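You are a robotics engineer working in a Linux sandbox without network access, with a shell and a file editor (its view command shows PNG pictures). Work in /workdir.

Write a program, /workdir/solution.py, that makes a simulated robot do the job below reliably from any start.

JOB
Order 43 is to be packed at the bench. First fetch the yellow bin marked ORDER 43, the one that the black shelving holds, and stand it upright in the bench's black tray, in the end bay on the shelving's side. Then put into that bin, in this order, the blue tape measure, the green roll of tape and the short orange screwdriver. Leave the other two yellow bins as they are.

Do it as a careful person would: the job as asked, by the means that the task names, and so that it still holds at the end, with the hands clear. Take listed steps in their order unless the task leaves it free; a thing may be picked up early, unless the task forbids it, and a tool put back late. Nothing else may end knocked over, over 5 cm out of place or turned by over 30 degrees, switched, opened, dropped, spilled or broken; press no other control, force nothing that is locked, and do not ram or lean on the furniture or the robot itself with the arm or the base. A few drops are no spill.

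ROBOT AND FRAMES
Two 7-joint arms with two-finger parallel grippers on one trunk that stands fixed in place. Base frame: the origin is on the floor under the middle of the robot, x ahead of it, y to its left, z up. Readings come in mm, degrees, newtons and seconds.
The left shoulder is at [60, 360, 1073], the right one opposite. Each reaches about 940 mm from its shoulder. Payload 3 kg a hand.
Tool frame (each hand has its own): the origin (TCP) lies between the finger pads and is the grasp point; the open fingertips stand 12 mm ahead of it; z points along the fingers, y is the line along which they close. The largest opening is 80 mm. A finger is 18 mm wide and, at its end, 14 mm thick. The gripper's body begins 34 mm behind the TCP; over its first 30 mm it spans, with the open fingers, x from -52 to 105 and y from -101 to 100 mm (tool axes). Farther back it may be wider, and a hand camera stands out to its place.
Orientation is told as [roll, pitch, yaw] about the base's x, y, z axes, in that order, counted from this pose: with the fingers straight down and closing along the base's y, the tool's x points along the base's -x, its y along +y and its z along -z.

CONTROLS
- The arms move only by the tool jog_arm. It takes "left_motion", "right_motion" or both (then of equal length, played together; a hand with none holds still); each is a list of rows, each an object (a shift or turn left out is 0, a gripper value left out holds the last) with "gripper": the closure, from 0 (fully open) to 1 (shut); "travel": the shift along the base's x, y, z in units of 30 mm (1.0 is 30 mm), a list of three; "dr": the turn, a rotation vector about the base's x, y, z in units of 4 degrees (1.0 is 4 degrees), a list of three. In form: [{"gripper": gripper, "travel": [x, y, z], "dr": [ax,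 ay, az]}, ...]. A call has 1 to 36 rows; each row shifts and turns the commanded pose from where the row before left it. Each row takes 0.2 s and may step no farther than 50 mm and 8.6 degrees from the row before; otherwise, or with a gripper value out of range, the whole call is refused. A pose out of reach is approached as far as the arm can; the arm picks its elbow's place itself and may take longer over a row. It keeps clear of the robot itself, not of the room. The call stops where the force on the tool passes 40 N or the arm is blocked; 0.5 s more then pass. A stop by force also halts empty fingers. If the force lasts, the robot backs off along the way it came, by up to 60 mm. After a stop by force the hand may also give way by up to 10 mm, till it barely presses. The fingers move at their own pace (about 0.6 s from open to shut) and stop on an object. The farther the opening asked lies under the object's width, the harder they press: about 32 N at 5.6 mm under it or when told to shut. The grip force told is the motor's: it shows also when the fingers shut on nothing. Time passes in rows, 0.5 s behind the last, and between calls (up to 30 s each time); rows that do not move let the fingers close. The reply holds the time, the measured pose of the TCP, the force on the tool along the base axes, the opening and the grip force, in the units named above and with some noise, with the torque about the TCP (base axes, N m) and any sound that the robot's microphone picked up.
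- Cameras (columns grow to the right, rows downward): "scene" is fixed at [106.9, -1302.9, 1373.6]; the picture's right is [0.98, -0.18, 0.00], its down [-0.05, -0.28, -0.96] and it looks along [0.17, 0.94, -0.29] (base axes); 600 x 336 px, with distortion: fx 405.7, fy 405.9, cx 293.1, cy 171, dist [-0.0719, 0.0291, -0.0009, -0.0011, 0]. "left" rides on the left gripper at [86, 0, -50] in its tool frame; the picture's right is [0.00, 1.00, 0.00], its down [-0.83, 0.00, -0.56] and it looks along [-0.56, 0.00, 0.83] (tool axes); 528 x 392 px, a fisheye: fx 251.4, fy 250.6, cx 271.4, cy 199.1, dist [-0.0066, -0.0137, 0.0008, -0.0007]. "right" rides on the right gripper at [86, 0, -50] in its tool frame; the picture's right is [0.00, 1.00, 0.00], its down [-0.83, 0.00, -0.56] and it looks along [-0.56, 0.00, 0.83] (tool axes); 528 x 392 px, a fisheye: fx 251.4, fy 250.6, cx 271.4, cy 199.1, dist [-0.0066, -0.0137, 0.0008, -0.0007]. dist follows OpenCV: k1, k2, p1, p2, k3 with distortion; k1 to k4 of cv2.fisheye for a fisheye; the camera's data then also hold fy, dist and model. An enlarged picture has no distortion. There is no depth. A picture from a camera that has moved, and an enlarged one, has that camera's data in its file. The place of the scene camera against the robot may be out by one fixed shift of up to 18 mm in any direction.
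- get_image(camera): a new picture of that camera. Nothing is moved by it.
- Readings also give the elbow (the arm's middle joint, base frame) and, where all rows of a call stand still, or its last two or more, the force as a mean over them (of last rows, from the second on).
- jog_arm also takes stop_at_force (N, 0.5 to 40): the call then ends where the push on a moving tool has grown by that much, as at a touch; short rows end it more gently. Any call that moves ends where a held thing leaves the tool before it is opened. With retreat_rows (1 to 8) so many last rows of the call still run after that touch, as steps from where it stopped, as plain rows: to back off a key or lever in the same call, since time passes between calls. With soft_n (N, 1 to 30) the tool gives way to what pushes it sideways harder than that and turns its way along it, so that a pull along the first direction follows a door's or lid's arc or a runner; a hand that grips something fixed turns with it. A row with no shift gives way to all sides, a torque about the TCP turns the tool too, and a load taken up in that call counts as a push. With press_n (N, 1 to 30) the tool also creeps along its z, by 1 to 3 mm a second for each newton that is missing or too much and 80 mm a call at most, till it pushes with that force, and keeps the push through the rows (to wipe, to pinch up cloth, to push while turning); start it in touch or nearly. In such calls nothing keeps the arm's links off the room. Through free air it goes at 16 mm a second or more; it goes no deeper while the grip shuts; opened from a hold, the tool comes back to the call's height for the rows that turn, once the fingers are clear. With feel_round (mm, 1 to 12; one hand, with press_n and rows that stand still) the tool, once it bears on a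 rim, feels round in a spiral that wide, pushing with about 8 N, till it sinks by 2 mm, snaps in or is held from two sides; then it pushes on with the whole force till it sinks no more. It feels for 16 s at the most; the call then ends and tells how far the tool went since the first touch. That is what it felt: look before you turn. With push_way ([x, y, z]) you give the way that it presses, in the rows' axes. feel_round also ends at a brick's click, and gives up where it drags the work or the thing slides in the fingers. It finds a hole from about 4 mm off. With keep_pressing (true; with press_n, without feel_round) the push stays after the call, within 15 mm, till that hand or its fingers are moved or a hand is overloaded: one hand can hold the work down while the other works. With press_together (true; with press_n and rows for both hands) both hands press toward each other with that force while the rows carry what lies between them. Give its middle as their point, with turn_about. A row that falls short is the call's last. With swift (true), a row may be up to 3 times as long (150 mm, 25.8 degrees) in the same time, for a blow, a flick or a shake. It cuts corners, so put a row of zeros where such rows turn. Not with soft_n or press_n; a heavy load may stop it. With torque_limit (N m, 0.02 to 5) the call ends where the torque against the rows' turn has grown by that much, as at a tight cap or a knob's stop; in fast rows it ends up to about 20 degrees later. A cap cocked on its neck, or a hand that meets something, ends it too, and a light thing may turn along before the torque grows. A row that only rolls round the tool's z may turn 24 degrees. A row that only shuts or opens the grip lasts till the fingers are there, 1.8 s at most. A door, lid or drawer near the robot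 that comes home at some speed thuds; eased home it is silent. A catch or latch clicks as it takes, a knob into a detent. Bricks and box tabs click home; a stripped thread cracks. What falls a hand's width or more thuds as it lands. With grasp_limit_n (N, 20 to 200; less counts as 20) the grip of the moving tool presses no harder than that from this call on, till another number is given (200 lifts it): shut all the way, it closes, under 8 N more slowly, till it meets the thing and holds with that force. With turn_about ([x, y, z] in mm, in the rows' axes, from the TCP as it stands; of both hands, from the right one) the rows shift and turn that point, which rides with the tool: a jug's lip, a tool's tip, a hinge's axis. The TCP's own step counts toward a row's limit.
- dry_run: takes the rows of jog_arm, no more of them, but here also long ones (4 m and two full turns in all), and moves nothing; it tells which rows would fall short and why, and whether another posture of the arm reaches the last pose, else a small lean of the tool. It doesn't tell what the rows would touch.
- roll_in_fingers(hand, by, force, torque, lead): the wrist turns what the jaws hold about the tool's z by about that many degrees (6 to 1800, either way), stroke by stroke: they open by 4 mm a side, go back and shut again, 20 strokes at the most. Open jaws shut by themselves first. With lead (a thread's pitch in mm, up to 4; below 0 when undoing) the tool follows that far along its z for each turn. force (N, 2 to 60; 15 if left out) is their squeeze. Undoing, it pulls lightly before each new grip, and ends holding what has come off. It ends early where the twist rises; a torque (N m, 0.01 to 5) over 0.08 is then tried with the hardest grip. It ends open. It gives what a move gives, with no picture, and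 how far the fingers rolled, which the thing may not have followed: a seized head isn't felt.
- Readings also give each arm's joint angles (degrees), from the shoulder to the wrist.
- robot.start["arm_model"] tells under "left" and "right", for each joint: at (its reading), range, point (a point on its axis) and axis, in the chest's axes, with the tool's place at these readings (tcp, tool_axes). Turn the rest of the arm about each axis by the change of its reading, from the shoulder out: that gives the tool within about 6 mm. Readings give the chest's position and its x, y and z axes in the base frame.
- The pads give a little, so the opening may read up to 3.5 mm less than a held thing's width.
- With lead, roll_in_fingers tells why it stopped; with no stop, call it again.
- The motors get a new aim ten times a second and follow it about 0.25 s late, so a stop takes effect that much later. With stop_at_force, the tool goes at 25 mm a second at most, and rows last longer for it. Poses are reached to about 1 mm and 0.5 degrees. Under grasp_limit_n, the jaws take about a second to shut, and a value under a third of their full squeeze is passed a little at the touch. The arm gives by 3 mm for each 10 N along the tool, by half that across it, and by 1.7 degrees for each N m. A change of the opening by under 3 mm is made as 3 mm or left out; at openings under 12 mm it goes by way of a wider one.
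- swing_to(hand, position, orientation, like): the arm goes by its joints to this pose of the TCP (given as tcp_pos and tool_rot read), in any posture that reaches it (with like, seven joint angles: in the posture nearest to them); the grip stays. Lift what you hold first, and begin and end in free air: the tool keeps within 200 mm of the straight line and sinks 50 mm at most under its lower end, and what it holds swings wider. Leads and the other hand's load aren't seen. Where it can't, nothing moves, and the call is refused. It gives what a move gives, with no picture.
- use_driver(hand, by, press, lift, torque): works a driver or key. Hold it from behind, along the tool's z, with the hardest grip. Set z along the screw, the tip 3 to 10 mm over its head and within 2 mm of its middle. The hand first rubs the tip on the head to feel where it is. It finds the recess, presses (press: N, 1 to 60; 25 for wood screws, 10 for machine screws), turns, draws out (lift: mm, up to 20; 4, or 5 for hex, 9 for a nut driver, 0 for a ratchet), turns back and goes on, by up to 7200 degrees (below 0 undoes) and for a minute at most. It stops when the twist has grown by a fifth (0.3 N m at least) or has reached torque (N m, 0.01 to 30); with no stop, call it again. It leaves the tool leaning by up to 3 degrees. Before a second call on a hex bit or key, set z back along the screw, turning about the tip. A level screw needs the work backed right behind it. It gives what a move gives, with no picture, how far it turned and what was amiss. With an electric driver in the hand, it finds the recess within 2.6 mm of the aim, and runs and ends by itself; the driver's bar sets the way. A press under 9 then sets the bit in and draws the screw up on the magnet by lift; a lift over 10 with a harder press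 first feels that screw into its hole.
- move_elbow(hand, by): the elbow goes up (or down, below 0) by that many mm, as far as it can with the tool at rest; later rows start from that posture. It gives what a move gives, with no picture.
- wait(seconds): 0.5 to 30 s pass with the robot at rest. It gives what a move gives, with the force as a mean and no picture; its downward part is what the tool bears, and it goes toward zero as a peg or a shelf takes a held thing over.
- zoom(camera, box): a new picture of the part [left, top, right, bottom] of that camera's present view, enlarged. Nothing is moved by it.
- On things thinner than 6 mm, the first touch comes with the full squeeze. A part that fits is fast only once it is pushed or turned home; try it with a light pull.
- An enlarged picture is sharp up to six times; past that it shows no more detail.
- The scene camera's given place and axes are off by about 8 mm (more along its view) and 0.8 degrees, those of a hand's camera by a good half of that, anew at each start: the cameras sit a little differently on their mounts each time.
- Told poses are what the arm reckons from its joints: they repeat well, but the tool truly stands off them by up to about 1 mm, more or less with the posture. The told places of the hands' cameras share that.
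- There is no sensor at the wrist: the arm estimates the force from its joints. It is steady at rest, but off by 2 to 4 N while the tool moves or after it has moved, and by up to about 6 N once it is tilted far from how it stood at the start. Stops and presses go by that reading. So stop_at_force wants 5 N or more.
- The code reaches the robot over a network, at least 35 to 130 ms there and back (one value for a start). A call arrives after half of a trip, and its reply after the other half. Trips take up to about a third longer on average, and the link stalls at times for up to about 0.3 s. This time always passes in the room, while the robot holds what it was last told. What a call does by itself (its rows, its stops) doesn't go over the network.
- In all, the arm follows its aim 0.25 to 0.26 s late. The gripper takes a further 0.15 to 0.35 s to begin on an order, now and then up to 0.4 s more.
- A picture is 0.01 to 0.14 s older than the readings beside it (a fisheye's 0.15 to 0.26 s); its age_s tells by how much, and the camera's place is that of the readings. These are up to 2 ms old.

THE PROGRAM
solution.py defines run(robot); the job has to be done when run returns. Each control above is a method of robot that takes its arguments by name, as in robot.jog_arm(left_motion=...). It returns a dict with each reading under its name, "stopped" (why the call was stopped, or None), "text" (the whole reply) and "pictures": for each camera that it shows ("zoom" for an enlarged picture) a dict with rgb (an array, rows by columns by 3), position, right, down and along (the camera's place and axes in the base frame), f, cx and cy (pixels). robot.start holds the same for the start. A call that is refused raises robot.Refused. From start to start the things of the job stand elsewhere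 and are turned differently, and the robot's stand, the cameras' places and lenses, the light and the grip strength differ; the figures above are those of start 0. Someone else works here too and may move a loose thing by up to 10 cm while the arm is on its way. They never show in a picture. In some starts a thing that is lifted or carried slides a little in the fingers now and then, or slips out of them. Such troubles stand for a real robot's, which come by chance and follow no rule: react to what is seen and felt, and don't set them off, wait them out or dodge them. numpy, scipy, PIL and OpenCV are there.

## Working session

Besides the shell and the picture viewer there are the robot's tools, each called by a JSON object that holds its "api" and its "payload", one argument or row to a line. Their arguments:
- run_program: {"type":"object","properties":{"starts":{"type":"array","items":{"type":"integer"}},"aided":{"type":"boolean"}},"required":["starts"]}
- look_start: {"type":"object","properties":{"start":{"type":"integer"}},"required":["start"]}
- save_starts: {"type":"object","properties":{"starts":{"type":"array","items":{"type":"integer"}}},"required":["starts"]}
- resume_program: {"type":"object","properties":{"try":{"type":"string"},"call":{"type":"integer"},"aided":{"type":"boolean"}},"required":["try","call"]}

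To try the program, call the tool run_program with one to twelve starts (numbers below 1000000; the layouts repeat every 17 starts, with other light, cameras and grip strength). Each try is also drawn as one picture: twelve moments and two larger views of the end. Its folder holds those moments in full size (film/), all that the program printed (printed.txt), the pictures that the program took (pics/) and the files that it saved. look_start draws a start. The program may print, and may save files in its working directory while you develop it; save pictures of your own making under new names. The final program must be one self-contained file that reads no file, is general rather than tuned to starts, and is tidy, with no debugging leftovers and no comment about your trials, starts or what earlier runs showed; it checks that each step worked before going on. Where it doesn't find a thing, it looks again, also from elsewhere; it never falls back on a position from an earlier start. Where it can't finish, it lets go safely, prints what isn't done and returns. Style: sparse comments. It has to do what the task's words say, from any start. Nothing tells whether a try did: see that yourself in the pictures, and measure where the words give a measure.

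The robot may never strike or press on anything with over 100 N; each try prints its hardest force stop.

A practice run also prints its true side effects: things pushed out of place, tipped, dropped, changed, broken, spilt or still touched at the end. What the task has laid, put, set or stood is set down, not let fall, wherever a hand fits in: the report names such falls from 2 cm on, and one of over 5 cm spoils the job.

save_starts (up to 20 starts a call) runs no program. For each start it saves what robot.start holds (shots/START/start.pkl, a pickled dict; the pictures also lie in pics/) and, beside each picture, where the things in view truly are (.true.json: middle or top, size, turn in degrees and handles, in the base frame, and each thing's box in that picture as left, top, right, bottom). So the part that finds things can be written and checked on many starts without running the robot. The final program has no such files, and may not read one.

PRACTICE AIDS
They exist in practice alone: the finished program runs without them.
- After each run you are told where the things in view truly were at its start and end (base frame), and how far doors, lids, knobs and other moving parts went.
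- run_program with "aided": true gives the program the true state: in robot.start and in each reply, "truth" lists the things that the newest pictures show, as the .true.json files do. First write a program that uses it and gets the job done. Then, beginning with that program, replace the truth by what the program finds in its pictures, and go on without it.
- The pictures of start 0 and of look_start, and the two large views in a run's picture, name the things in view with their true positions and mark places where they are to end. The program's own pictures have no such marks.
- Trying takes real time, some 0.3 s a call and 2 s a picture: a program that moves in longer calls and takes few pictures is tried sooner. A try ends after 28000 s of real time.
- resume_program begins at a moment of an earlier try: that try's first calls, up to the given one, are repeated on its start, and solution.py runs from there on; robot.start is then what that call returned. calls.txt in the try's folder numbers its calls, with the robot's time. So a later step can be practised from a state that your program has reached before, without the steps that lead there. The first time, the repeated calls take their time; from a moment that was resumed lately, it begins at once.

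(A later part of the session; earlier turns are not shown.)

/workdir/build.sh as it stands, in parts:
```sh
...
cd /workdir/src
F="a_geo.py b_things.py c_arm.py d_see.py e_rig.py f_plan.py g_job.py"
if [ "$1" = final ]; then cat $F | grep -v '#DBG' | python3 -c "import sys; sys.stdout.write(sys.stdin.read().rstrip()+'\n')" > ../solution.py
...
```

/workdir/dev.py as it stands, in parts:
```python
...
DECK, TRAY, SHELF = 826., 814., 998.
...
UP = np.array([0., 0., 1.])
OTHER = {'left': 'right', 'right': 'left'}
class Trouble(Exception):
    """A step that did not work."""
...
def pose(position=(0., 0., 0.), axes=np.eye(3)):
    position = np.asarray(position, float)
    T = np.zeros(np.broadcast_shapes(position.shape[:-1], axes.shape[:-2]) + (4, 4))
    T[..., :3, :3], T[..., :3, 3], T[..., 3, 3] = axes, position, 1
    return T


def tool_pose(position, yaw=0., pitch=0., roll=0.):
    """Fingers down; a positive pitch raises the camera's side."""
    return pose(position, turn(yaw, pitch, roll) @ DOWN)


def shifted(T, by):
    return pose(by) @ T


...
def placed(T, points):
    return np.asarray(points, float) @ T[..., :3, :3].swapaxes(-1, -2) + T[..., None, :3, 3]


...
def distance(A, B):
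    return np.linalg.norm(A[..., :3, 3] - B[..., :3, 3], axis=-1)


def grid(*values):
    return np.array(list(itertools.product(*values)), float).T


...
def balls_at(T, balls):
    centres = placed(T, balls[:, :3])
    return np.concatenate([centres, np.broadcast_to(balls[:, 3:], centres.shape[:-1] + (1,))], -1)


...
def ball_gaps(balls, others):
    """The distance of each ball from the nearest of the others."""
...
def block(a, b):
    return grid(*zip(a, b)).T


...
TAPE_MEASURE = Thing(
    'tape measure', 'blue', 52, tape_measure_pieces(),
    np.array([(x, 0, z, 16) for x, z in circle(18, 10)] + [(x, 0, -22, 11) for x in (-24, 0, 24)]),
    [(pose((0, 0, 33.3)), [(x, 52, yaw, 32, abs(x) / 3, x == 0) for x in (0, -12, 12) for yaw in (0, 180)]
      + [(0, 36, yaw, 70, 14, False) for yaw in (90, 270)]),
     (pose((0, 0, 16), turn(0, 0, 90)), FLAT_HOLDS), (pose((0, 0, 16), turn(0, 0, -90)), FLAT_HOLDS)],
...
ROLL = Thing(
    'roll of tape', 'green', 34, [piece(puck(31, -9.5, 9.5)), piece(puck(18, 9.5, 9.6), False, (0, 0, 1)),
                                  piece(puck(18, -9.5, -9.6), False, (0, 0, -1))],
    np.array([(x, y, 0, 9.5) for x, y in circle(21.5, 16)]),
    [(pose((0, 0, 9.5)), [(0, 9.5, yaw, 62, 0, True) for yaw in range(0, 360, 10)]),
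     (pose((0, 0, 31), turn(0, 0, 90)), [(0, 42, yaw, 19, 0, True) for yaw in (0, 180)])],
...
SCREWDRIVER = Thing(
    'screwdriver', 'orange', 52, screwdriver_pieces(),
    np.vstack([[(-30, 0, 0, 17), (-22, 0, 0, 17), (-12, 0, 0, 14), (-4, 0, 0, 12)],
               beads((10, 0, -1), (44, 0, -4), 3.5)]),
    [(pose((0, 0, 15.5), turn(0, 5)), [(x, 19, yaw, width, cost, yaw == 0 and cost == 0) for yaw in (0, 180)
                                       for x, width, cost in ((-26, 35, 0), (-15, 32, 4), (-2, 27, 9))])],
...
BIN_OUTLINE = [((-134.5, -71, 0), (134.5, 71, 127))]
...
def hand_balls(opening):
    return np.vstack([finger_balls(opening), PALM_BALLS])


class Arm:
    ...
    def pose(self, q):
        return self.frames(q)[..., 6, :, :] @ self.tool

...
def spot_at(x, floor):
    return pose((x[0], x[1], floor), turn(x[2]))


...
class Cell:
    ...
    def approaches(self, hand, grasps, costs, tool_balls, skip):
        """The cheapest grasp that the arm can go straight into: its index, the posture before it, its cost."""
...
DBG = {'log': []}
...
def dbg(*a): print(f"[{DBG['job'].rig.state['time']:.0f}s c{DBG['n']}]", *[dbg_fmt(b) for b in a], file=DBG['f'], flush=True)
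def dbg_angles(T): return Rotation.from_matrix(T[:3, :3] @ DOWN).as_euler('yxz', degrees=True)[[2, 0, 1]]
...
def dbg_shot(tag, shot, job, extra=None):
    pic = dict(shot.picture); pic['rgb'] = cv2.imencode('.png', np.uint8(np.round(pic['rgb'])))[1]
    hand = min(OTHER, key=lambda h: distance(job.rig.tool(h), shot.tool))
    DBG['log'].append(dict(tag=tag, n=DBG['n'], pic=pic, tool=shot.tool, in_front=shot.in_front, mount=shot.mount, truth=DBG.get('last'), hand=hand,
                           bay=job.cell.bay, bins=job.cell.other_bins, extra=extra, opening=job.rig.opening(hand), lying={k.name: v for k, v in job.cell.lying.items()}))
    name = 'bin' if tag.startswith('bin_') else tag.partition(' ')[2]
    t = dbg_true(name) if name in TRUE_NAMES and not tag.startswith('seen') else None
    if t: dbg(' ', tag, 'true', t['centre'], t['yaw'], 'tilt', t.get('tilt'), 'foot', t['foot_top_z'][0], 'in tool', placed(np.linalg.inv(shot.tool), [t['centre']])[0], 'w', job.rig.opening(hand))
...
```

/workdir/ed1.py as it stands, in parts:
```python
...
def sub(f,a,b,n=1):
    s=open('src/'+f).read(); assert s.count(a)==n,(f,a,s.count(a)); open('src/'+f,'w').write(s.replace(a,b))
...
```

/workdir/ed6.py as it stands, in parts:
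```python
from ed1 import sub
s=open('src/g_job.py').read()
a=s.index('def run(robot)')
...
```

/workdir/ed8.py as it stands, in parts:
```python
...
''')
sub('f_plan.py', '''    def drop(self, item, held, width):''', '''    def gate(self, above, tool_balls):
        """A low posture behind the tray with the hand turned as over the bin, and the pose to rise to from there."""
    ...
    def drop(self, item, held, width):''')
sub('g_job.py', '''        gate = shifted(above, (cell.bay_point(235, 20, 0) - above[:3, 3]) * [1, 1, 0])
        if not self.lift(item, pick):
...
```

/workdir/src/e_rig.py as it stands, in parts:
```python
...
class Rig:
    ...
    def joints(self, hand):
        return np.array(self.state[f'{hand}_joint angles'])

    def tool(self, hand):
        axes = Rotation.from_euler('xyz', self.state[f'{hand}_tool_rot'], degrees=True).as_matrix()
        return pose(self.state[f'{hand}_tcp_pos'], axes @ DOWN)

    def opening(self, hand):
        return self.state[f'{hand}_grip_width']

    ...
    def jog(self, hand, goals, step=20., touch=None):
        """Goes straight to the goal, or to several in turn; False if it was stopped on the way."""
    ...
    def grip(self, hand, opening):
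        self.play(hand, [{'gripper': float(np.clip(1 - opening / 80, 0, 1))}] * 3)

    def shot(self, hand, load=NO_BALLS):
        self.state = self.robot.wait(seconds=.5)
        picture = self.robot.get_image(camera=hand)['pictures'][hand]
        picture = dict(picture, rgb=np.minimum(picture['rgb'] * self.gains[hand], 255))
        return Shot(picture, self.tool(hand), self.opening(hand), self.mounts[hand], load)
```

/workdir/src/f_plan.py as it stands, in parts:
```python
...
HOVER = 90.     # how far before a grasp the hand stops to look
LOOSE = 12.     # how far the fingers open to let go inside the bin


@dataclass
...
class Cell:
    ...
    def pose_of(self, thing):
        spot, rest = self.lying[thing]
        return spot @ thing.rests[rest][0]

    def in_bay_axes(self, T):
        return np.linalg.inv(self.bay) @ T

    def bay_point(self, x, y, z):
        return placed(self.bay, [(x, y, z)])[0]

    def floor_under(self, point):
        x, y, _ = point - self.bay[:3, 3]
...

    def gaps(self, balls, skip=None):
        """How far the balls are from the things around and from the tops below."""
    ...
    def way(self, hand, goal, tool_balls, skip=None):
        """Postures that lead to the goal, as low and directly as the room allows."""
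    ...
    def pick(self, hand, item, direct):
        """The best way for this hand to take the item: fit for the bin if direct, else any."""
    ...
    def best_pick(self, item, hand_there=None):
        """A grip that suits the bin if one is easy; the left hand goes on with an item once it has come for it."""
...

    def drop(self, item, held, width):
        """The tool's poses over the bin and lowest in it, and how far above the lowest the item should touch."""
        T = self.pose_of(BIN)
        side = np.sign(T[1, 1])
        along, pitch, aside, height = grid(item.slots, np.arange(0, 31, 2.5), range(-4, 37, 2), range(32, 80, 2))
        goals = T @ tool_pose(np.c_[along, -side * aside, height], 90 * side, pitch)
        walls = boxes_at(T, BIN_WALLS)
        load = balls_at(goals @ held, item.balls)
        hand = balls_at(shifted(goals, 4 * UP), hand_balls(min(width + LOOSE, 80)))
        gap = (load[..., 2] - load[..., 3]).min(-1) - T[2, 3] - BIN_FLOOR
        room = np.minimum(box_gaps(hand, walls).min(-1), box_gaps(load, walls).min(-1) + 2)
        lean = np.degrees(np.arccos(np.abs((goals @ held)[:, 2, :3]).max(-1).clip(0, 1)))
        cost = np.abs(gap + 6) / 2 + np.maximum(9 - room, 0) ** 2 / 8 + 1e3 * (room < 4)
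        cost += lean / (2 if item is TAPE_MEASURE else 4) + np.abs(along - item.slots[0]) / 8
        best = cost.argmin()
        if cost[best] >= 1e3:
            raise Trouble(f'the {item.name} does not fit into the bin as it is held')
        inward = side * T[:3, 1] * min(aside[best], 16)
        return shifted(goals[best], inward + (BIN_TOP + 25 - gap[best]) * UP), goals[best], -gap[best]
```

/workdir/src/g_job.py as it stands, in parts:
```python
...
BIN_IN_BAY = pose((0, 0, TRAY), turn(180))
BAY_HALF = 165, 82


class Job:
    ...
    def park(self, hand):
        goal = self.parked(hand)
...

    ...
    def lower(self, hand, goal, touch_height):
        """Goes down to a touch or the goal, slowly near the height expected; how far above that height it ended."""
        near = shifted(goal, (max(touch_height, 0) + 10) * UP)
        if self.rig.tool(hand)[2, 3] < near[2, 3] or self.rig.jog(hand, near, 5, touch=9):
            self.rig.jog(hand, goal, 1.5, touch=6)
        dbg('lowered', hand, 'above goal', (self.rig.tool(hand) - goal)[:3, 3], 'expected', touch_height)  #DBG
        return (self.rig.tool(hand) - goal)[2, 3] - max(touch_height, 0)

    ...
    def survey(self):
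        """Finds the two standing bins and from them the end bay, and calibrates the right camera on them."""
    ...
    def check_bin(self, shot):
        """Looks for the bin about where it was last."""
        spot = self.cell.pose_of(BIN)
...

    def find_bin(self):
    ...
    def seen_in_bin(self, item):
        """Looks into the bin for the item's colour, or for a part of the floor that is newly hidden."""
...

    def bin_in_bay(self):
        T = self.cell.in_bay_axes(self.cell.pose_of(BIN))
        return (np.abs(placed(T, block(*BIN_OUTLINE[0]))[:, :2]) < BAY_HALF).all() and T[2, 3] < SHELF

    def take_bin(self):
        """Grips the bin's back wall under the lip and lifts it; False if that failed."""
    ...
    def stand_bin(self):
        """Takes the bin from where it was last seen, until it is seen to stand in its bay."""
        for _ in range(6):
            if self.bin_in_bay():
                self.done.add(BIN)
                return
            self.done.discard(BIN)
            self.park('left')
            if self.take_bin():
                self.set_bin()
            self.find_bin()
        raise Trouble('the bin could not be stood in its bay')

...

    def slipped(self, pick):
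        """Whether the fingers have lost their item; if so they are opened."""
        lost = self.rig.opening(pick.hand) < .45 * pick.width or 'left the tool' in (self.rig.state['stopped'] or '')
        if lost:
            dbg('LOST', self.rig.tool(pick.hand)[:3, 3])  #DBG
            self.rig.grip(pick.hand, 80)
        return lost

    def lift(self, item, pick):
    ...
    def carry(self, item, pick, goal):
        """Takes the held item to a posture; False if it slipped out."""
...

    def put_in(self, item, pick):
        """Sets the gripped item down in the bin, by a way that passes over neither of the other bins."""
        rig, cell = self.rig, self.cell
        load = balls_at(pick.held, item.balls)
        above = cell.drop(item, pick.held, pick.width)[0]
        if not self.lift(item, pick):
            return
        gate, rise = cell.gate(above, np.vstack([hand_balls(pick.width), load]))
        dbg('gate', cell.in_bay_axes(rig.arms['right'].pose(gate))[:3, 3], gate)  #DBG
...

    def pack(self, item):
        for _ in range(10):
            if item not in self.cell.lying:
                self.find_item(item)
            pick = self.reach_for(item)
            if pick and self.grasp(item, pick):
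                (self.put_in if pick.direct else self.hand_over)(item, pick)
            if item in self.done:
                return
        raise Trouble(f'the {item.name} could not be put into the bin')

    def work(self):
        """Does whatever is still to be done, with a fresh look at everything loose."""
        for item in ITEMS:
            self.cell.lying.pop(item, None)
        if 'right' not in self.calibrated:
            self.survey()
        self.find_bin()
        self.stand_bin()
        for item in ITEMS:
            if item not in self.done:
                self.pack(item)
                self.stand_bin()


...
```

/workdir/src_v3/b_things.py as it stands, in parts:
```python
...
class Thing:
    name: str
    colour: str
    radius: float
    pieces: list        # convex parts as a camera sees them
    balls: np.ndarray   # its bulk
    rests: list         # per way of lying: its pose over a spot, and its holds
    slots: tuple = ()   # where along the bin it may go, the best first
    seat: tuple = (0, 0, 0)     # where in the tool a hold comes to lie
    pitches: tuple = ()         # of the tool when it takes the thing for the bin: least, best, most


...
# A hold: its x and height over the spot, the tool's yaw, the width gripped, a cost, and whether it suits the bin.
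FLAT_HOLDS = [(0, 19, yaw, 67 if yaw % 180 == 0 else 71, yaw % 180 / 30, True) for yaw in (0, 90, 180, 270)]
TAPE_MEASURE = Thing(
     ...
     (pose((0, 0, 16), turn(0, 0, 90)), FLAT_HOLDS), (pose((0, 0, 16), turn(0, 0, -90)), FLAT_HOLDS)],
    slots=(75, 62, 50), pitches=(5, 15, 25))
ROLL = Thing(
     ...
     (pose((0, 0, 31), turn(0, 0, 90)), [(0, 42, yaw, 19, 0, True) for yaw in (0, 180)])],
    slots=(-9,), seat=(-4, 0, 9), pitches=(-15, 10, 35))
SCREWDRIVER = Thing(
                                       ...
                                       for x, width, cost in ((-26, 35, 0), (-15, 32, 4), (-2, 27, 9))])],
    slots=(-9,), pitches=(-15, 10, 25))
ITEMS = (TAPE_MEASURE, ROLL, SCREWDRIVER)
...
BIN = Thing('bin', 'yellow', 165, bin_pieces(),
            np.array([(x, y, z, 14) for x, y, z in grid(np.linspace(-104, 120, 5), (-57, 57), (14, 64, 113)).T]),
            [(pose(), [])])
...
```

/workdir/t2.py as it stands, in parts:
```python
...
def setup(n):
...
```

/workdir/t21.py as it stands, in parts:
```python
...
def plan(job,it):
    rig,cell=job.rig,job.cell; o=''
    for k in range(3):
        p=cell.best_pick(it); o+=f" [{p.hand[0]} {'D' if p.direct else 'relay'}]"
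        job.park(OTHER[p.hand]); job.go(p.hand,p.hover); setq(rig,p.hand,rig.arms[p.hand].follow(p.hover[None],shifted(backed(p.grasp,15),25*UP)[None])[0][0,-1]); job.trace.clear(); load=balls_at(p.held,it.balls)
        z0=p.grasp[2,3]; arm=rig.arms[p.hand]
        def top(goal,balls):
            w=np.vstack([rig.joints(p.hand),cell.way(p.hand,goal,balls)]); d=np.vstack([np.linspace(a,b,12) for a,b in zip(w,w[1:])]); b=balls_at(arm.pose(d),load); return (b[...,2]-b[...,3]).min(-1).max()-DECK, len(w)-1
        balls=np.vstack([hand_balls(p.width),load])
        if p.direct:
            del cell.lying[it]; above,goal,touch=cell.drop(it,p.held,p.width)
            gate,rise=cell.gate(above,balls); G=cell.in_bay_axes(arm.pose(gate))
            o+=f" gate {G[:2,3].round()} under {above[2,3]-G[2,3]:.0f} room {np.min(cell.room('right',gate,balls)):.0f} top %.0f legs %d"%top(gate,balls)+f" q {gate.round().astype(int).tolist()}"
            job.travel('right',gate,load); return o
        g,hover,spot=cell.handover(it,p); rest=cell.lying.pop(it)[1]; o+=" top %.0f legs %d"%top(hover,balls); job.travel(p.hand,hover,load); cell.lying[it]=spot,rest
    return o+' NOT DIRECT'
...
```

```bash
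cd /workdir; for d in runs/02[123]*; do echo -n "$(basename $d) "; awk '/ drop /{d=$0; getline; while ($0 !~ /lowered/ && (getline)>0); sub(/.*drop /,"",d); sub(/.*above goal/,"",$0); gsub(/ +/," ",d); gsub(/ +/," ",$0); printf "| %s ->%s ", substr(d,1,22), $0}' $d/dbg.txt | sed 's/expected/e/g'; echo; done | cut -c1-220
```

```text
021_start1 | [[75. 22. 52.]] [90.5  -> [ 0.2 -0.7 6.1] e 5.64 | [[-9. 26. 38.]] [90.6  -> [ 0. -0.3 1. ] e -5.67 | [[-9. 34. 34.]] [90.5  -> [-1.2 0.2 9.7] e -11.42 
021_start111 | [[75. 20. 50.]] [90.8  -> [ 0.4 -0.5 5.4] e 5.82 | [[-9. 26. 36.]] [90.7  -> [ 0.1 -0.1 2.6] e -10.82 | [[-9. 34. 34.]] [90.7  -> [ 0.2 1.2 11.2] e -3.29 
021_start115 | [[75. 16. 50.]] [89.8  -> [0.2 0.1 6.7] e 5.82 | [[-9. 26. 36.]] [89.8  -> [-0.4 0.8 3.6] e -10.83 | [[-9. 34. 34.]] [89.7  -> [ 0.8 -0.4 10.8] e 2.42 
021_start127 | [[75. 18. 50.]] [90.9  -> [ 0.1 -0.3 6.9] e 5.82 | [[-9. 26. 36.]] [90.9  -> [-0.1 0.3 4.1] e -8.94 | [[-9. 34. 34.]] [90.6  -> [ 0.2 1.2 12.5] e -3.29 
022_start200 | [[75. 16. 50.]] [89.9  -> [-0.4 -0.7 5.6] e 5.82 | [[-9. 26. 36.]] [89.8  -> [-0.3 0.7 3.7] e -10.83 | [[-9. 34. 34.]] [89.8  -> [ 1. 0.1 11.1] e 2.42 
022_start201 | [[75. 18. 50.]] [90.5  -> [-0.4 -0.4 7.2] e 5.82 | [[-9. 26. 36.]] [90.2  -> [-0.3 1.2 4.4] e -12.67 | [[-9. 34. 34.]] [90.2  -> [ 0.3 -0.6 11.7] e 2.42 
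022_start202 | [[75. 22. 52.]] [90.4  -> [-0.2 -0.5 5. ] e 5.64 | [[-9. 26. 36.]] [90.2  -> [-0.5 -0.4 1. ] e -9.00 | [[-9. 34. 34.]] [90.2  -> [ 0.2 0.4 11.8] e 2.42 
022_start203 | [[75. 18. 50.]] [89.9  -> [0.1 0.1 6.7] e 5.82 | [[-9. 26. 36.]] [89.8  -> [-0. 0.5 4.2] e -10.80 | [[-9. 32. 38.]] [89.8  -> [ 0.2 0.4 12.3] e 6.55 
022_start204 | [[75. 18. 50.]] [89.9  -> [ 0.2 -0.1 6.2] e 5.82 | [[-9. 26. 36.]] [89.8  -> [0.8 0.4 3.6] e -12.67 | [[-9. 34. 34.]] [89.7  -> [ 0.4 0.1 12.6] e -3.29 
022_start205 | [[75. 22. 52.]] [90.4  -> [0.3 0.5 7.2] e 5.64 | [[-9. 26. 38.]] [90.3  -> [-0. 0.4 4.3] e -5.67 | [[-9. 30. 40.]] [90.4  -> [0.3 0.5 9.4] e 4.55 
022_start206 | [[75. 18. 50.]] [89.9  -> [-0.3 0.4 6.8] e 5.82 | [[-9. 26. 36.]] [89.6  -> [0. 0.3 3.3] e -12.67 | [[-9. 34. 34.]] [89.6  -> [-0. 0.5 9.5] e -11.42 
022_start207 | [[75. 18. 50.]] [90.9  -> [-0.1 0.1 7.1] e 5.82 | [[-9. 26. 36.]] [90.7  -> [ 0.1 -0.1 2.9] e -8.94 | [[-9. 34. 34.]] [90.6  -> [ 0.5 0.2 13.1] e -3.29 
022_start208 | [[75. 20. 50.]] [90.4  -> [ 0.7 -0.6 5.8] e 5.82 | [[-9. 26. 36.]] [90.2  -> [0. 0.1 4.3] e -10.81 | [[-9. 24. 44.]] [90.3  -> [ 0.1 -0.2 10.5] e 5.62 
022_start209 | [[75. 20. 50.]] [90.1  -> [ 0.4 -0.7 5.1] e 5.82 | [[-9. 26. 36.]] [89.9  -> [0.5 0.2 3.6] e -10.83 | [[-9. 30. 40.]] [90. 1 -> [1.6 0.3 8.4] e 4.55 
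022_start210 | [[75. 22. 52.]] [90.1  -> [0.1 0.4 5.7] e 5.64 | [[-9. 26. 36.]] [90. 2 -> [0.1 0.3 3.4] e -10.80 | [[-9. 32. 38.]] [90. 2 -> [-0.2 0.3 10.6] e 6.55 
022_start211 | [[75. 22. 52.]] [90.2  -> [-0.4 -0.2 3.8] e 5.64 | [[-9. 26. 36.]] [90. 2 -> [-0.4 0.9 2. ] e -8.96 | [[-9. 26. 42.]] [90.1  -> [ 0.6 -0.1 11.1] e 5.12 
023_start212 | [[75. 18. 50.]] [89.8  -> [0.1 0. 5.6] e 5.82 | [[-9. 26. 36.]] [89.7  -> [-0.2 0.1 3.3] e -8.94 | [[-9. 34. 34.]] [89.7  -> [-0.3 0.5 9.9] e 2.42 
023_start213 | [[50. 20. 42.]] [89.8  -> [-0.9 -0.5 -0.2] e -19.00 | [[-9. 26. 36.]] [89.6  -> [ 0.3 -0. 27. ] e -8.94 | [[-9. 34. 34.]] [89.6  -> [ 0.1 0.4 16.9] e -9.17 
023_start214 | [[75. 18. 50.]] [91. 1 -> [-0.2 -0.1 5.6] e 5.82 | [[-9. 26. 36.]] [90.9  -> [ 0.3 -0.3 3.7] e -8.96 | [[-9. 34. 36.]] [90.9  -> [ 0.2 0.2 11.8] e 5.90 
023_start215 | [[62. 20. 46.]] [90.9  -> [-0.2 0.2 -0.6] e -23.00 | [[-9. 26. 36.]] [90.4  -> [ 0.1 0.6 14.1] e -10.80 | [[-9. 34. 34.]] [90.4  -> [-0.6 -0.1 13.5] e -3.29 
023_start216 | [[75. 18. 50.]] [90.9  -> [0.7 0.4 6.9] e 5.82 | [[-9. 26. 38.]] [90.7  -> [0. 0.7 2.4] e -9.13 | [[-9. 34. 34.]] [90.7  -> [-0.1 -0.5 10.8] e 2.42 
023_start217 | [[75. 16. 50.]] [89.9  -> [-0.1 0.5 7.2] e 5.82 | [[-9. 26. 36.]] [89.7  -> [-0.1 0.5 4.7] e -10.82 | [[-9. 34. 34.]] [89.7  -> [-0.3 0.4 15.8] e 2.42 
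023_start218 | [[75. 18. 50.]] [90.2  -> [0.1 0.3 6.9] e 5.82 | [[-9. 26. 36.]] [90.1  -> [-0.1 -0.1 2.5] e -12.67 | [[-9. 34. 34.]] [89.9  -> [ 0. -0.3 13.3] e 2.42 
023_start219 | [[75. 22. 52.]] [89.6  -> [ 0.3 -0.6 3.6] e 5.64 | [[-9. 26. 36.]] [89.4  -> [0. 0.1 2.1] e -8.96 | [[-9. 34. 34.]] [89.4  -> [ 0.5 0.1 13.1] e 2.42 
023_start220 | [[62. 20. 46.]] [90.8  -> [-0. 0.5 0.4] e -23.00 | [[-9. 26. 36.]] [90.5  -> [ 0.7 0. 15.1] e -8.94 | [[-9. 34. 34.]] [90.5  -> [ 0.3 0.3 12. ] e 2.42 
023_start221 | [[75. 18. 50.]] [90. 1 -> [0.3 0.1 7.6] e 5.82 | [[-9. 26. 36.]] [89.9  -> [-0. 0.4 3.7] e -12.67 | [[-9. 34. 34.]] [89.8  -> [0.1 0.3 9.7] e -11.42 
023_start222 
023_start228 | [[75. 20. 50.]] [89.8  -> [0.1 0.1 5.3] e 5.82 | [[-9. 26. 36.]] [89.9  -> [-0.2 0.9 2.4] e -8.96 | [[-9. 26. 42.]] [89.9  -> [ 0.4 0.3 10.6] e 5.12 
```

```bash
cd /workdir; cat > ed9.py <<'EOF'
from ed1 import sub
sub('b_things.py', "    slots: tuple = ()   # where along the bin it may go, the best first\n", "    slots: tuple = ()   # to be tried in turn: a place along the bin, and how early it may touch there\n")
sub('b_things.py', "FLAT_HOLDS = [(0, 19, yaw,", "FLAT_HOLDS = [(0, 26, yaw,")
sub('b_things.py', "slots=(75, 62, 50), pitches", "slots=((75, 20), (75, 20), (50, 20)), pitches")
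sub('b_things.py', "slots=(-9,), seat", "slots=((-9, 9), (60, 45), (-9, 45), (25, 80)), seat")
sub('b_things.py', "slots=(-9,), pitches", "slots=((-9, 25), (60, 30), (-9, 45), (25, 80)), pitches")
sub('f_plan.py', '''    def drop(self, item, held, width):''', '''    def drop(self, item, pick, slot):''')
sub('f_plan.py', '''        along, pitch, aside, height = grid(item.slots, np.arange(0, 31, 2.5), range(-4, 37, 2), range(32, 80, 2))
''', '''        along, pitch, aside, height = grid([slot, slot - 13], np.arange(0, 31, 2.5), range(-4, 37, 2), range(32, 80, 2))
''')
sub('f_plan.py', "balls_at(goals @ held, item.balls)", "balls_at(goals @ pick.held, item.balls)")
sub('f_plan.py', "hand_balls(min(width + LOOSE, 80))", "hand_balls(min(pick.width + LOOSE, 80))")
sub('f_plan.py', "np.abs((goals @ held)[:, 2, :3])", "np.abs((goals @ pick.held)[:, 2, :3])")
sub('f_plan.py', "np.abs(along - item.slots[0]) / 8", "(slot - along) / 8")
s=open('src/g_job.py').read()
a=s.index("    def put_in(self"); b=s.index("    def pack(self")
s=s[:a]+'''    def set_in(self, item, pick):
        """From over the bin, sets the item down on the first place that is free, and comes out again."""
        rig, cell = self.rig, self.cell
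        for slot, early in item.slots:
            self.check_bin(rig.shot('right', balls_at(pick.held, item.balls)))
            dbg_shot('above ' + item.name, rig.shot('right'), self)  #DBG
            above, goal, touch = cell.drop(item, pick, slot)
            dbg('drop', placed(np.linalg.inv(cell.pose_of(BIN)), goal[None, :3, 3]), dbg_angles(goal), touch)  #DBG
            if rig.jog('right', above) and rig.jog('right', shifted(goal, 45 * UP), 5, touch=9):
                self.lower('right', goal, touch)
            down = distance(rig.tool('right'), goal) < max(touch, 0) + early or self.empty(pick)
            if down:
                dbg_shot('down ' + item.name, rig.shot('right'), self)  #DBG
                rig.grip('right', min(rig.opening('right') + LOOSE, 80))
                dbg_shot('let ' + item.name, rig.shot('right'), self)  #DBG
            rig.jog('right', shifted(rig.tool('right'), 45 * UP), 8)
            rig.jog('right', above, 12)
            if down:
                rig.grip('right', 80)
                return
        raise Trouble(f'the {item.name} met something on its way into the bin')

    def put_in(self, item, pick):
        """Takes the gripped item into the bin, low over the deck and past the other bins."""
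        above = self.cell.drop(item, pick, item.slots[0][0])[0]
        if not self.lift(item, pick):
            return
        gate, rise = self.cell.gate(above, np.vstack([hand_balls(pick.width), balls_at(pick.held, item.balls)]))
        dbg('gate', self.cell.in_bay_axes(self.rig.arms['right'].pose(gate))[:3, 3], gate)  #DBG
        if not self.carry(item, pick, gate):
            return
        self.rig.jog('right', [rise, above], 30)
        dbg('above', self.rig.joints('right'))  #DBG
        if not self.slipped(pick):
            self.set_in(item, pick)
        if self.seen_in_bin(item):
            self.done.add(item)

'''+s[b:]
open('src/g_job.py','w').write(s)
sub('g_job.py', '''    def slipped(self, pick):
        """Whether the fingers have lost their item; if so they are opened."""
        lost = self.rig.opening(pick.hand) < .45 * pick.width or 'left the tool' in (self.rig.state['stopped'] or '')
''', '''    def empty(self, pick):
        return self.rig.opening(pick.hand) < .45 * pick.width or 'left the tool' in (self.rig.state['stopped'] or '')

    def slipped(self, pick):
        """Whether the fingers have lost their item; if so they are opened."""
        lost = self.empty(pick)
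''')
sub('g_job.py', '''            self.done.discard(BIN)
            self.park('left')
''', '''            self.done.discard(BIN)
            if any(self.cell.floor_under(self.cell.pose_of(item)[:3, 3]) == TRAY for item in ITEMS if item in self.cell.lying):
                return
            self.park('left')
''')
EOF
python3 ed9.py; grep -n "left the tool" runs/02*/dbg.txt | cut -c1-200 | head -30
```

```text
runs/021_start111/dbg.txt:77:[282s c195] >> jog_arm stopped in row 7 (left hand): the held thing left the tool; the commanded pose is now the measured one
runs/021_start111/dbg.txt:89:[334s c229] >> jog_arm stopped in row 4 (left hand): the held thing left the tool; the commanded pose is now the measured one
runs/022_start201/dbg.txt:24:[121s c74] >> swing_to stopped (right hand): the held thing left the tool; the commanded pose is now the measured one
runs/022_start201/dbg.txt:56:[214s c134] >> jog_arm stopped in row 5 (right hand): the held thing left the tool; the commanded pose is now the measured one
runs/022_start203/dbg.txt:36:[163s c99] >> swing_to stopped (right hand): the held thing left the tool; the commanded pose is now the measured one
runs/022_start205/dbg.txt:85:[337s c223] >> swing_to stopped (right hand): the held thing left the tool; the commanded pose is now the measured one
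runs/023_start213/dbg.txt:29:[136s c81] >> swing_to heard: thud | stopped (right hand): the held thing left the tool; the commanded pose is now the measured one
runs/023_start213/dbg.txt:100:[383s c245] >> jog_arm stopped in row 6 (right hand): the held thing left the tool; the commanded pose is now the measured one
runs/023_start215/dbg.txt:20:[106s c63] >> jog_arm stopped in row 7 (right hand): the held thing left the tool; the commanded pose is now the measured one
runs/023_start215/dbg.txt:31:[131s c79] >> swing_to stopped (right hand): the held thing left the tool; the commanded pose is now the measured one
runs/023_start215/dbg.txt:62:[231s c140] >> swing_to stopped (right hand): the held thing left the tool; the commanded pose is now the measured one
runs/023_start215/dbg.txt:86:[320s c197] >> swing_to stopped (left hand): the held thing left the tool; the commanded pose is now the measured one
runs/023_start219/dbg.txt:45:[213s c118] >> swing_to stopped (right hand): the held thing left the tool; the commanded pose is now the measured one
runs/023_start220/dbg.txt:29:[131s c80] >> swing_to stopped (right hand): the held thing left the tool; the commanded pose is now the measured one
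runs/023_start222/dbg.txt:21:[105s c63] >> jog_arm stopped in row 7 (right hand): the held thing left the tool; the commanded pose is now the measured one
runs/023_start222/dbg.txt:32:[140s c83] >> swing_to heard: thud | stopped (right hand): the held thing left the tool; the commanded pose is now the measured one
```

```bash
cd /workdir; cat > ed10.py <<'EOF'
from ed1 import sub
sub('g_job.py', '''            if any(self.cell.floor_under(self.cell.pose_of(item)[:3, 3]) == TRAY for item in ITEMS if item in self.cell.lying):
                return
''', '''            if any(self.cell.in_bay(item) for item in ITEMS if item in self.cell.lying):
                return
''')
sub('g_job.py', '''    def bin_in_bay(self):
        T = self.cell.in_bay_axes(self.cell.pose_of(BIN))
        return (np.abs(placed(T, block(*BIN_OUTLINE[0]))[:, :2]) < BAY_HALF).all() and T[2, 3] < SHELF

''', '')
sub('g_job.py', "            if self.bin_in_bay():\n", "            if self.cell.in_bay(BIN):\n")
sub('g_job.py', '''        """Takes the bin from where it was last seen, until it is seen to stand in its bay."""''', '''        """Takes the bin from where it was last seen until it is seen in its bay, unless an item lies in the way."""''')
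sub('g_job.py', "BAY_HALF = 165, 82\n", "")
sub('f_plan.py', "LOOSE = 12.     # how far the fingers open to let go inside the bin\n", "LOOSE = 12.     # how far the fingers open to let go inside the bin\nBAY_HALF = 165, 82\n")
sub('f_plan.py', '''    def in_bay_axes(self, T):
        return np.linalg.inv(self.bay) @ T
''', '''    def in_bay(self, thing):
        corners = block(*BIN_OUTLINE[0]) if thing is BIN else [(0, 0, 0)]
        return (np.abs(placed(np.linalg.inv(self.bay) @ self.pose_of(thing), corners)[:, :2]) < BAY_HALF).all()
''')
sub('g_job.py', "self.cell.in_bay_axes(self.rig.arms['right'].pose(gate))[:3, 3]", "self.rig.arms['right'].pose(gate)[:3, 3] - self.cell.bay[:3, 3]")
sub('g_job.py', '''        """Does whatever is still to be done, with a fresh look at everything loose."""
        for item in ITEMS:
            self.cell.lying.pop(item, None)
        if 'right' not in self.calibrated:
            self.survey()
        self.find_bin()
        self.stand_bin()
''', '''        """Does whatever is still to be done, with a fresh look at everything loose."""
        if 'right' not in self.calibrated:
            self.survey()
        self.find_bin()
        self.stand_bin()
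        self.cell.lying = {BIN: self.cell.lying[BIN]}
''')
EOF
python3 ed10.py; ./build.sh light; sed -i 's/cell.drop(it,p.held,p.width)/cell.drop(it,p,it.slots[0][0])/; s/cell.in_bay_axes(arm.pose(gate))/np.linalg.inv(cell.bay)@arm.pose(gate)/' t21.py
cat > t22.py <<'EOF'
# feasibility of picks in the tray gap behind the bin
from t2 import *
import dev, itertools
n=int(sys.argv[1])
job=setup(n); cell=job.cell
for it in ITEMS: cell.lying.pop(it)
for bx in (0,-45):
  cell.lying[BIN]=cell.bay@pose((bx,0,0))@BIN_IN_BAY,0
  for it,rests in ((TAPE_MEASURE,(0,1)),(ROLL,(0,1)),(SCREWDRIVER,(0,))):
    for rest in rests:
      o=''; ok=tot=0
      for x,y,yaw in itertools.product((110,130,148,175,200),(-30,10,45),(0,45,90,135,270)):
        sp=spot_at((*cell.bay_point(x,y,0)[:2],yaw),cell.floor_under(cell.bay_point(x,y,0)))
        b=balls_at(sp@it.rests[rest][0],it.balls); a,bl=cell.gaps(b,it)
        if a<-1 or bl<-4: continue
        cell.lying[it]=sp,rest; tot+=1
        try: p=cell.best_pick(it); ok+=1
        except Trouble: o+=f' ({x},{y},{yaw})'
        del cell.lying[it]
      print(bx,it.name,rest,ok,tot,o,flush=True)
EOF
export OMP_NUM_THREADS=1 OPENBLAS_NUM_THREADS=1; time (python3 t22.py 2 > o1.txt & python3 t22.py 1 > o2.txt; wait); cat o1.txt o2.txt
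```

```text
0 tape measure 0 30 30 
0 tape measure 1 24 24 
0 roll of tape 0 30 30 
0 roll of tape 1 28 36  (148,-30,90) (148,-30,270) (148,10,90) (148,10,270) (148,45,90) (148,45,270) (175,10,90) (175,10,270)
0 screwdriver 0 23 27  (175,-30,270) (175,10,90) (175,10,270) (175,45,90)
-45 tape measure 0 51 57  (110,-30,90) (110,-30,270) (110,10,90) (110,10,270) (110,45,90) (110,45,270)
-45 tape measure 1 39 39 
-45 roll of tape 0 45 45 
-45 roll of tape 1 53 63  (110,-30,90) (110,-30,270) (110,10,90) (110,10,270) (110,45,90) (110,45,270) (130,10,90) (130,10,270) (130,45,90) (130,45,270)
-45 screwdriver 0 36 54  (110,-30,90) (110,-30,270) (110,10,90) (110,10,270) (110,45,90) (110,45,270) (130,-30,90) (130,-30,270) (130,10,90) (130,10,270) (130,45,90) (130,45,270) (148,-30,90) (148,-30,270) (148,10,90) (148,10,270) (148,45,90) (148,45,270)
0 tape measure 0 30 30 
0 tape measure 1 24 24 
0 roll of tape 0 30 30 
0 roll of tape 1 26 36  (148,-30,90) (148,-30,270) (148,10,90) (148,10,270) (148,45,90) (148,45,270) (175,10,90) (175,10,270) (175,45,90) (175,45,270)
0 screwdriver 0 22 27  (175,-30,270) (175,10,90) (175,10,270) (175,45,90) (175,45,270)
-45 tape measure 0 51 57  (110,-30,90) (110,-30,270) (110,10,90) (110,10,270) (110,45,90) (110,45,270)
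-45 tape measure 1 39 39 
-45 roll of tape 0 45 45 
-45 roll of tape 1 53 63  (110,-30,90) (110,-30,270) (110,10,90) (110,10,270) (110,45,90) (110,45,270) (130,10,90) (130,10,270) (130,45,90) (130,45,270)
-45 screwdriver 0 36 54  (110,-30,90) (110,-30,270) (110,10,90) (110,10,270) (110,45,90) (110,45,270) (130,-30,90) (130,-30,270) (130,10,90) (130,10,270) (130,45,90) (130,45,270) (148,-30,90) (148,-30,270) (148,10,90) (148,10,270) (148,45,90) (148,45,270)
real	0m38.379s
user	1m11.665s
sys	0m2.693s
```

```bash
cd /workdir; sed -n 18,60p runs/023_start222/dbg.txt | cut -c1-190; cat runs/023_start222/printed.txt | head
```

```text
[96s c59] pick tape measure right False cost 12.19 [ 905.5 -146.3  878. ] [157.4  40.    0. ] [  20.5   47.3   -2.1   75.1  -45.5   34.8 -104.9]
[105s c62] grip 32.00 21.40
[105s c62] handover [792.3  55.7 878. ] [-92.6  40.    0. ]
[105s c63] >> jog_arm stopped in row 7 (right hand): the held thing left the tool; the commanded pose is now the measured one
[108s c63] LOST [ 896.3 -143.1  913.8]
[116s c69] seen tape measure [ 893.4 -141.7  826. ] 151.6 rest 0 fit 0.58 err [-3.6 -1.7] -9.4 tilt 1
[116s c69] seen roll of tape [ 815.2 -202.3  826. ] 64.1 rest 0 fit 0.84 err [-0.8  2.7] -0.0 tilt 0
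[116s c69] seen screwdriver [728.9 -83.9 826. ] -109.5 rest 0 fit 0.81 err [-1.1  3.1] -0.5 tilt 0
[116s c69] pick tape measure right True cost 7.98 [ 893.4 -141.7  878. ] [151.6  25.    0. ] [  20.6   53.7   -2.    58.2  -21.1   52.9 -121.4]
[126s c74] seen tape measure [ 896.  -138.9  826. ] 160.5 rest 0 fit 0.77 err [-1.   1.1] -0.5 tilt 1
[126s c74] pick tape measure right True cost 9.97 [ 896.  -138.9  878. ] [160.5  25.    0. ] [  18.6   51.3   -0.1   63.1  -20.7   47.3 -130.4]
[129s c77] seen tape measure [ 896.2 -138.9  826. ] 160.4 rest 0 fit 0.73 err [-0.8  1.1] -0.6 tilt 1
[129s c77] pick tape measure right True cost 9.90 [ 896.2 -138.9  878. ] [160.4  25.    0. ] [  18.6   51.3   -0.1   63.   -20.6   47.4 -130.3]
[136s c80] grip 32.00 21.30
[140s c83] >> swing_to heard: thud | stopped (right hand): the held thing left the tool; the commanded pose is now the measured one
[143s c83] LOST [ 653.1 -257.5 1117.8]
[149s c88] seen tape measure [ 602.5 -212.1  814. ] -92.3 rest 2 fit 0.86 err [-1.5  1.9] 177.7 tilt 90
[149s c88] seen roll of tape [ 815.4 -202.   826. ] 15.3 rest 0 fit 0.84 err [-0.6  3. ] -0.0 tilt 0
[149s c88] seen screwdriver [729.5 -83.7 826. ] -108.4 rest 0 fit 0.80 err [-0.5  3.3] 0.6 tilt 0
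[161s c94] seen bin [ 434.7 -252.8  814. ] -176.5 rest 0 fit 0.98 err [0.7 3.2] -0.5 tilt 0
[169s c99] seen bin [ 434.7 -253.6  814. ] -176.3 rest 0 fit 0.98 err [0.7 2.4] -0.3 tilt 0
[172s c102] seen bin [ 434.4 -253.9  814. ] -176.1 rest 0 fit 0.97 err [0.4 2.1] -0.1 tilt 0
[178s c105] bin grip 3.10 21.30
[182s c108] >> jog_arm stopped in row 4 (right hand): TOUCH; 
[184s c108] lowered right above goal [ 0.4 -0.2 40.1] expected 10
[184s c109] >> jog_arm stopped in row 5 (right hand): TOUCH; 
[199s c117] seen bin [ 485.4 -243.   814. ] -175.9 rest 0 fit 0.90 err [6.4 8. ] 3.1 tilt 11
[207s c122] seen bin [ 470.3 -252.2  814. ] 179.7 rest 0 fit 0.89 err [-8.7 -1.2] -1.3 tilt 11
[210s c125] seen bin [ 471.3 -251.2  814. ] -180.0 rest 0 fit 0.89 err [-7.7 -0.2] -1.0 tilt 11
[212s c128] seen bin [ 479.  -251.9  814. ] 177.6 rest 0 fit 0.87 err [ 0.  -0.9] -3.4 tilt 11
[215s c131] seen bin [ 471.5 -250.6  814. ] 179.8 rest 0 fit 0.88 err [-7.5  0.4] -1.2 tilt 11
[218s c134] seen bin [ 474.2 -251.7  814. ] 179.6 rest 0 fit 0.89 err [-4.8 -0.7] -1.4 tilt 11
[220s c136] >> jog_arm stopped in row 8 (right hand): TOUCH; 
[222s c136] bin grasp failed 47.60
[234s c144] seen bin [ 479.4 -243.3  814. ] -173.7 rest 0 fit 0.90 err [5.4 7.7] 3.3 tilt 10
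[242s c149] seen bin [ 464.9 -252.4  814. ] -177.8 rest 0 fit 0.90 err [-9.1 -1.4] -0.8 tilt 10
[245s c152] seen bin [ 467.1 -251.7  814. ] -177.6 rest 0 fit 0.90 err [-6.9 -0.7] -0.6 tilt 10
[248s c155] seen bin [ 478.4 -252.   814. ] -179.9 rest 0 fit 0.84 err [ 4.4 -1. ] -2.9 tilt 10
[250s c158] seen bin [ 467.8 -251.1  814. ] -178.2 rest 0 fit 0.88 err [-6.2 -0.1] -1.2 tilt 10
[253s c161] seen bin [ 468.3 -252.   814. ] -177.5 rest 0 fit 0.89 err [-5.7 -1. ] -0.5 tilt 10
[255s c163] >> jog_arm stopped in row 8 (right hand): TOUCH; 
[257s c163] bin grasp failed 47.60
[270s c171] seen bin [ 475.9 -243.7  814. ] -172.3 rest 0 fit 0.91 err [3.9 7.3] 2.7 tilt 10
Trouble: the tape measure lies where no hand can take it.
Trouble: the bin could not be stood in its bay.
Trouble: the bin could not be stood in its bay.
Not in place: bin, tape measure, roll of tape, screwdriver.
```

```bash
cd /workdir; cat > t23.py <<'EOF'
from t2 import *
import dev, itertools
job=setup(1); cell=job.cell
for it in ITEMS: cell.lying.pop(it)
print(cell.bay[:3,3])
it=TAPE_MEASURE
for binx in (434.7,483):
  cell.lying[BIN]=spot_at((binx,-252.8,-176.5),TRAY),0
  cell.lying[it]=spot_at((602.5,-212.1,-92.3),TRAY),2
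  try: p=cell.best_pick(it); print(p.hand,p.direct,p.cost,dbg_angles(p.grasp))
  except Trouble as e: print(e)
cell.lying[BIN]=spot_at((434.7,-252.8,-176.5),TRAY),0
spot,rest=cell.lying[it]; T=cell.pose_of(it)
for h in (26,30):
  yaw,pitch,roll=grid(range(0,360,10),range(-50,61,10),(0,-8,8,-16,16,-25,25))
  g=spot@tool_pose(np.c_[0*yaw,0*yaw,h+np.abs(roll)/2],yaw,pitch,roll)
  slack=ball_gaps(balls_at(g,hand_balls(80)),balls_at(T,it.balls)).min(-1); a,b=cell.gaps(balls_at(g,hand_balls(80)),it)
  ok=(slack>2.5)&(a>4)&(b>2); print(h,ok.sum(),[(int(y),int(p),int(r),int(x)) for y,p,r,x in zip(yaw[ok],pitch[ok],roll[ok],a[ok])][:30])
  for hand in OTHER: print(hand,cell.approaches(hand,g[ok],0*yaw[ok],hand_balls(80),it))
EOF
python3 t23.py
```

```text
[ 483. -256.    0.]
right False 22.877833209296256 [167.7 -20.    0. ]
the tape measure lies where no hand can take it
26 5 [(70, 50, -16, 4), (80, 50, -16, 5), (260, -20, 0, 4), (260, -20, 8, 4), (260, -20, 16, 5)]
left (None, None, inf)
right (np.int64(4), array([  12.2,   33.2,    5.8,   89.8,   -6.2,   82.5, -144.8]), np.float64(12.547126613053836))
30 11 [(70, 40, -16, 4), (70, 50, -16, 4), (80, 50, -8, 4), (80, 50, -16, 5), (80, 50, 16, 4), (250, -30, 16, 4), (260, -30, -16, 4), (260, -30, 16, 6), (260, -20, 0, 4), (260, -20, 8, 4), (260, -20, 16, 5)]
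left (None, None, inf)
right (np.int64(7), array([  12.6,   42.5,    3. ,   74.7,   -0.8,   96.4, -147.8]), np.float64(11.575554532846237))
```

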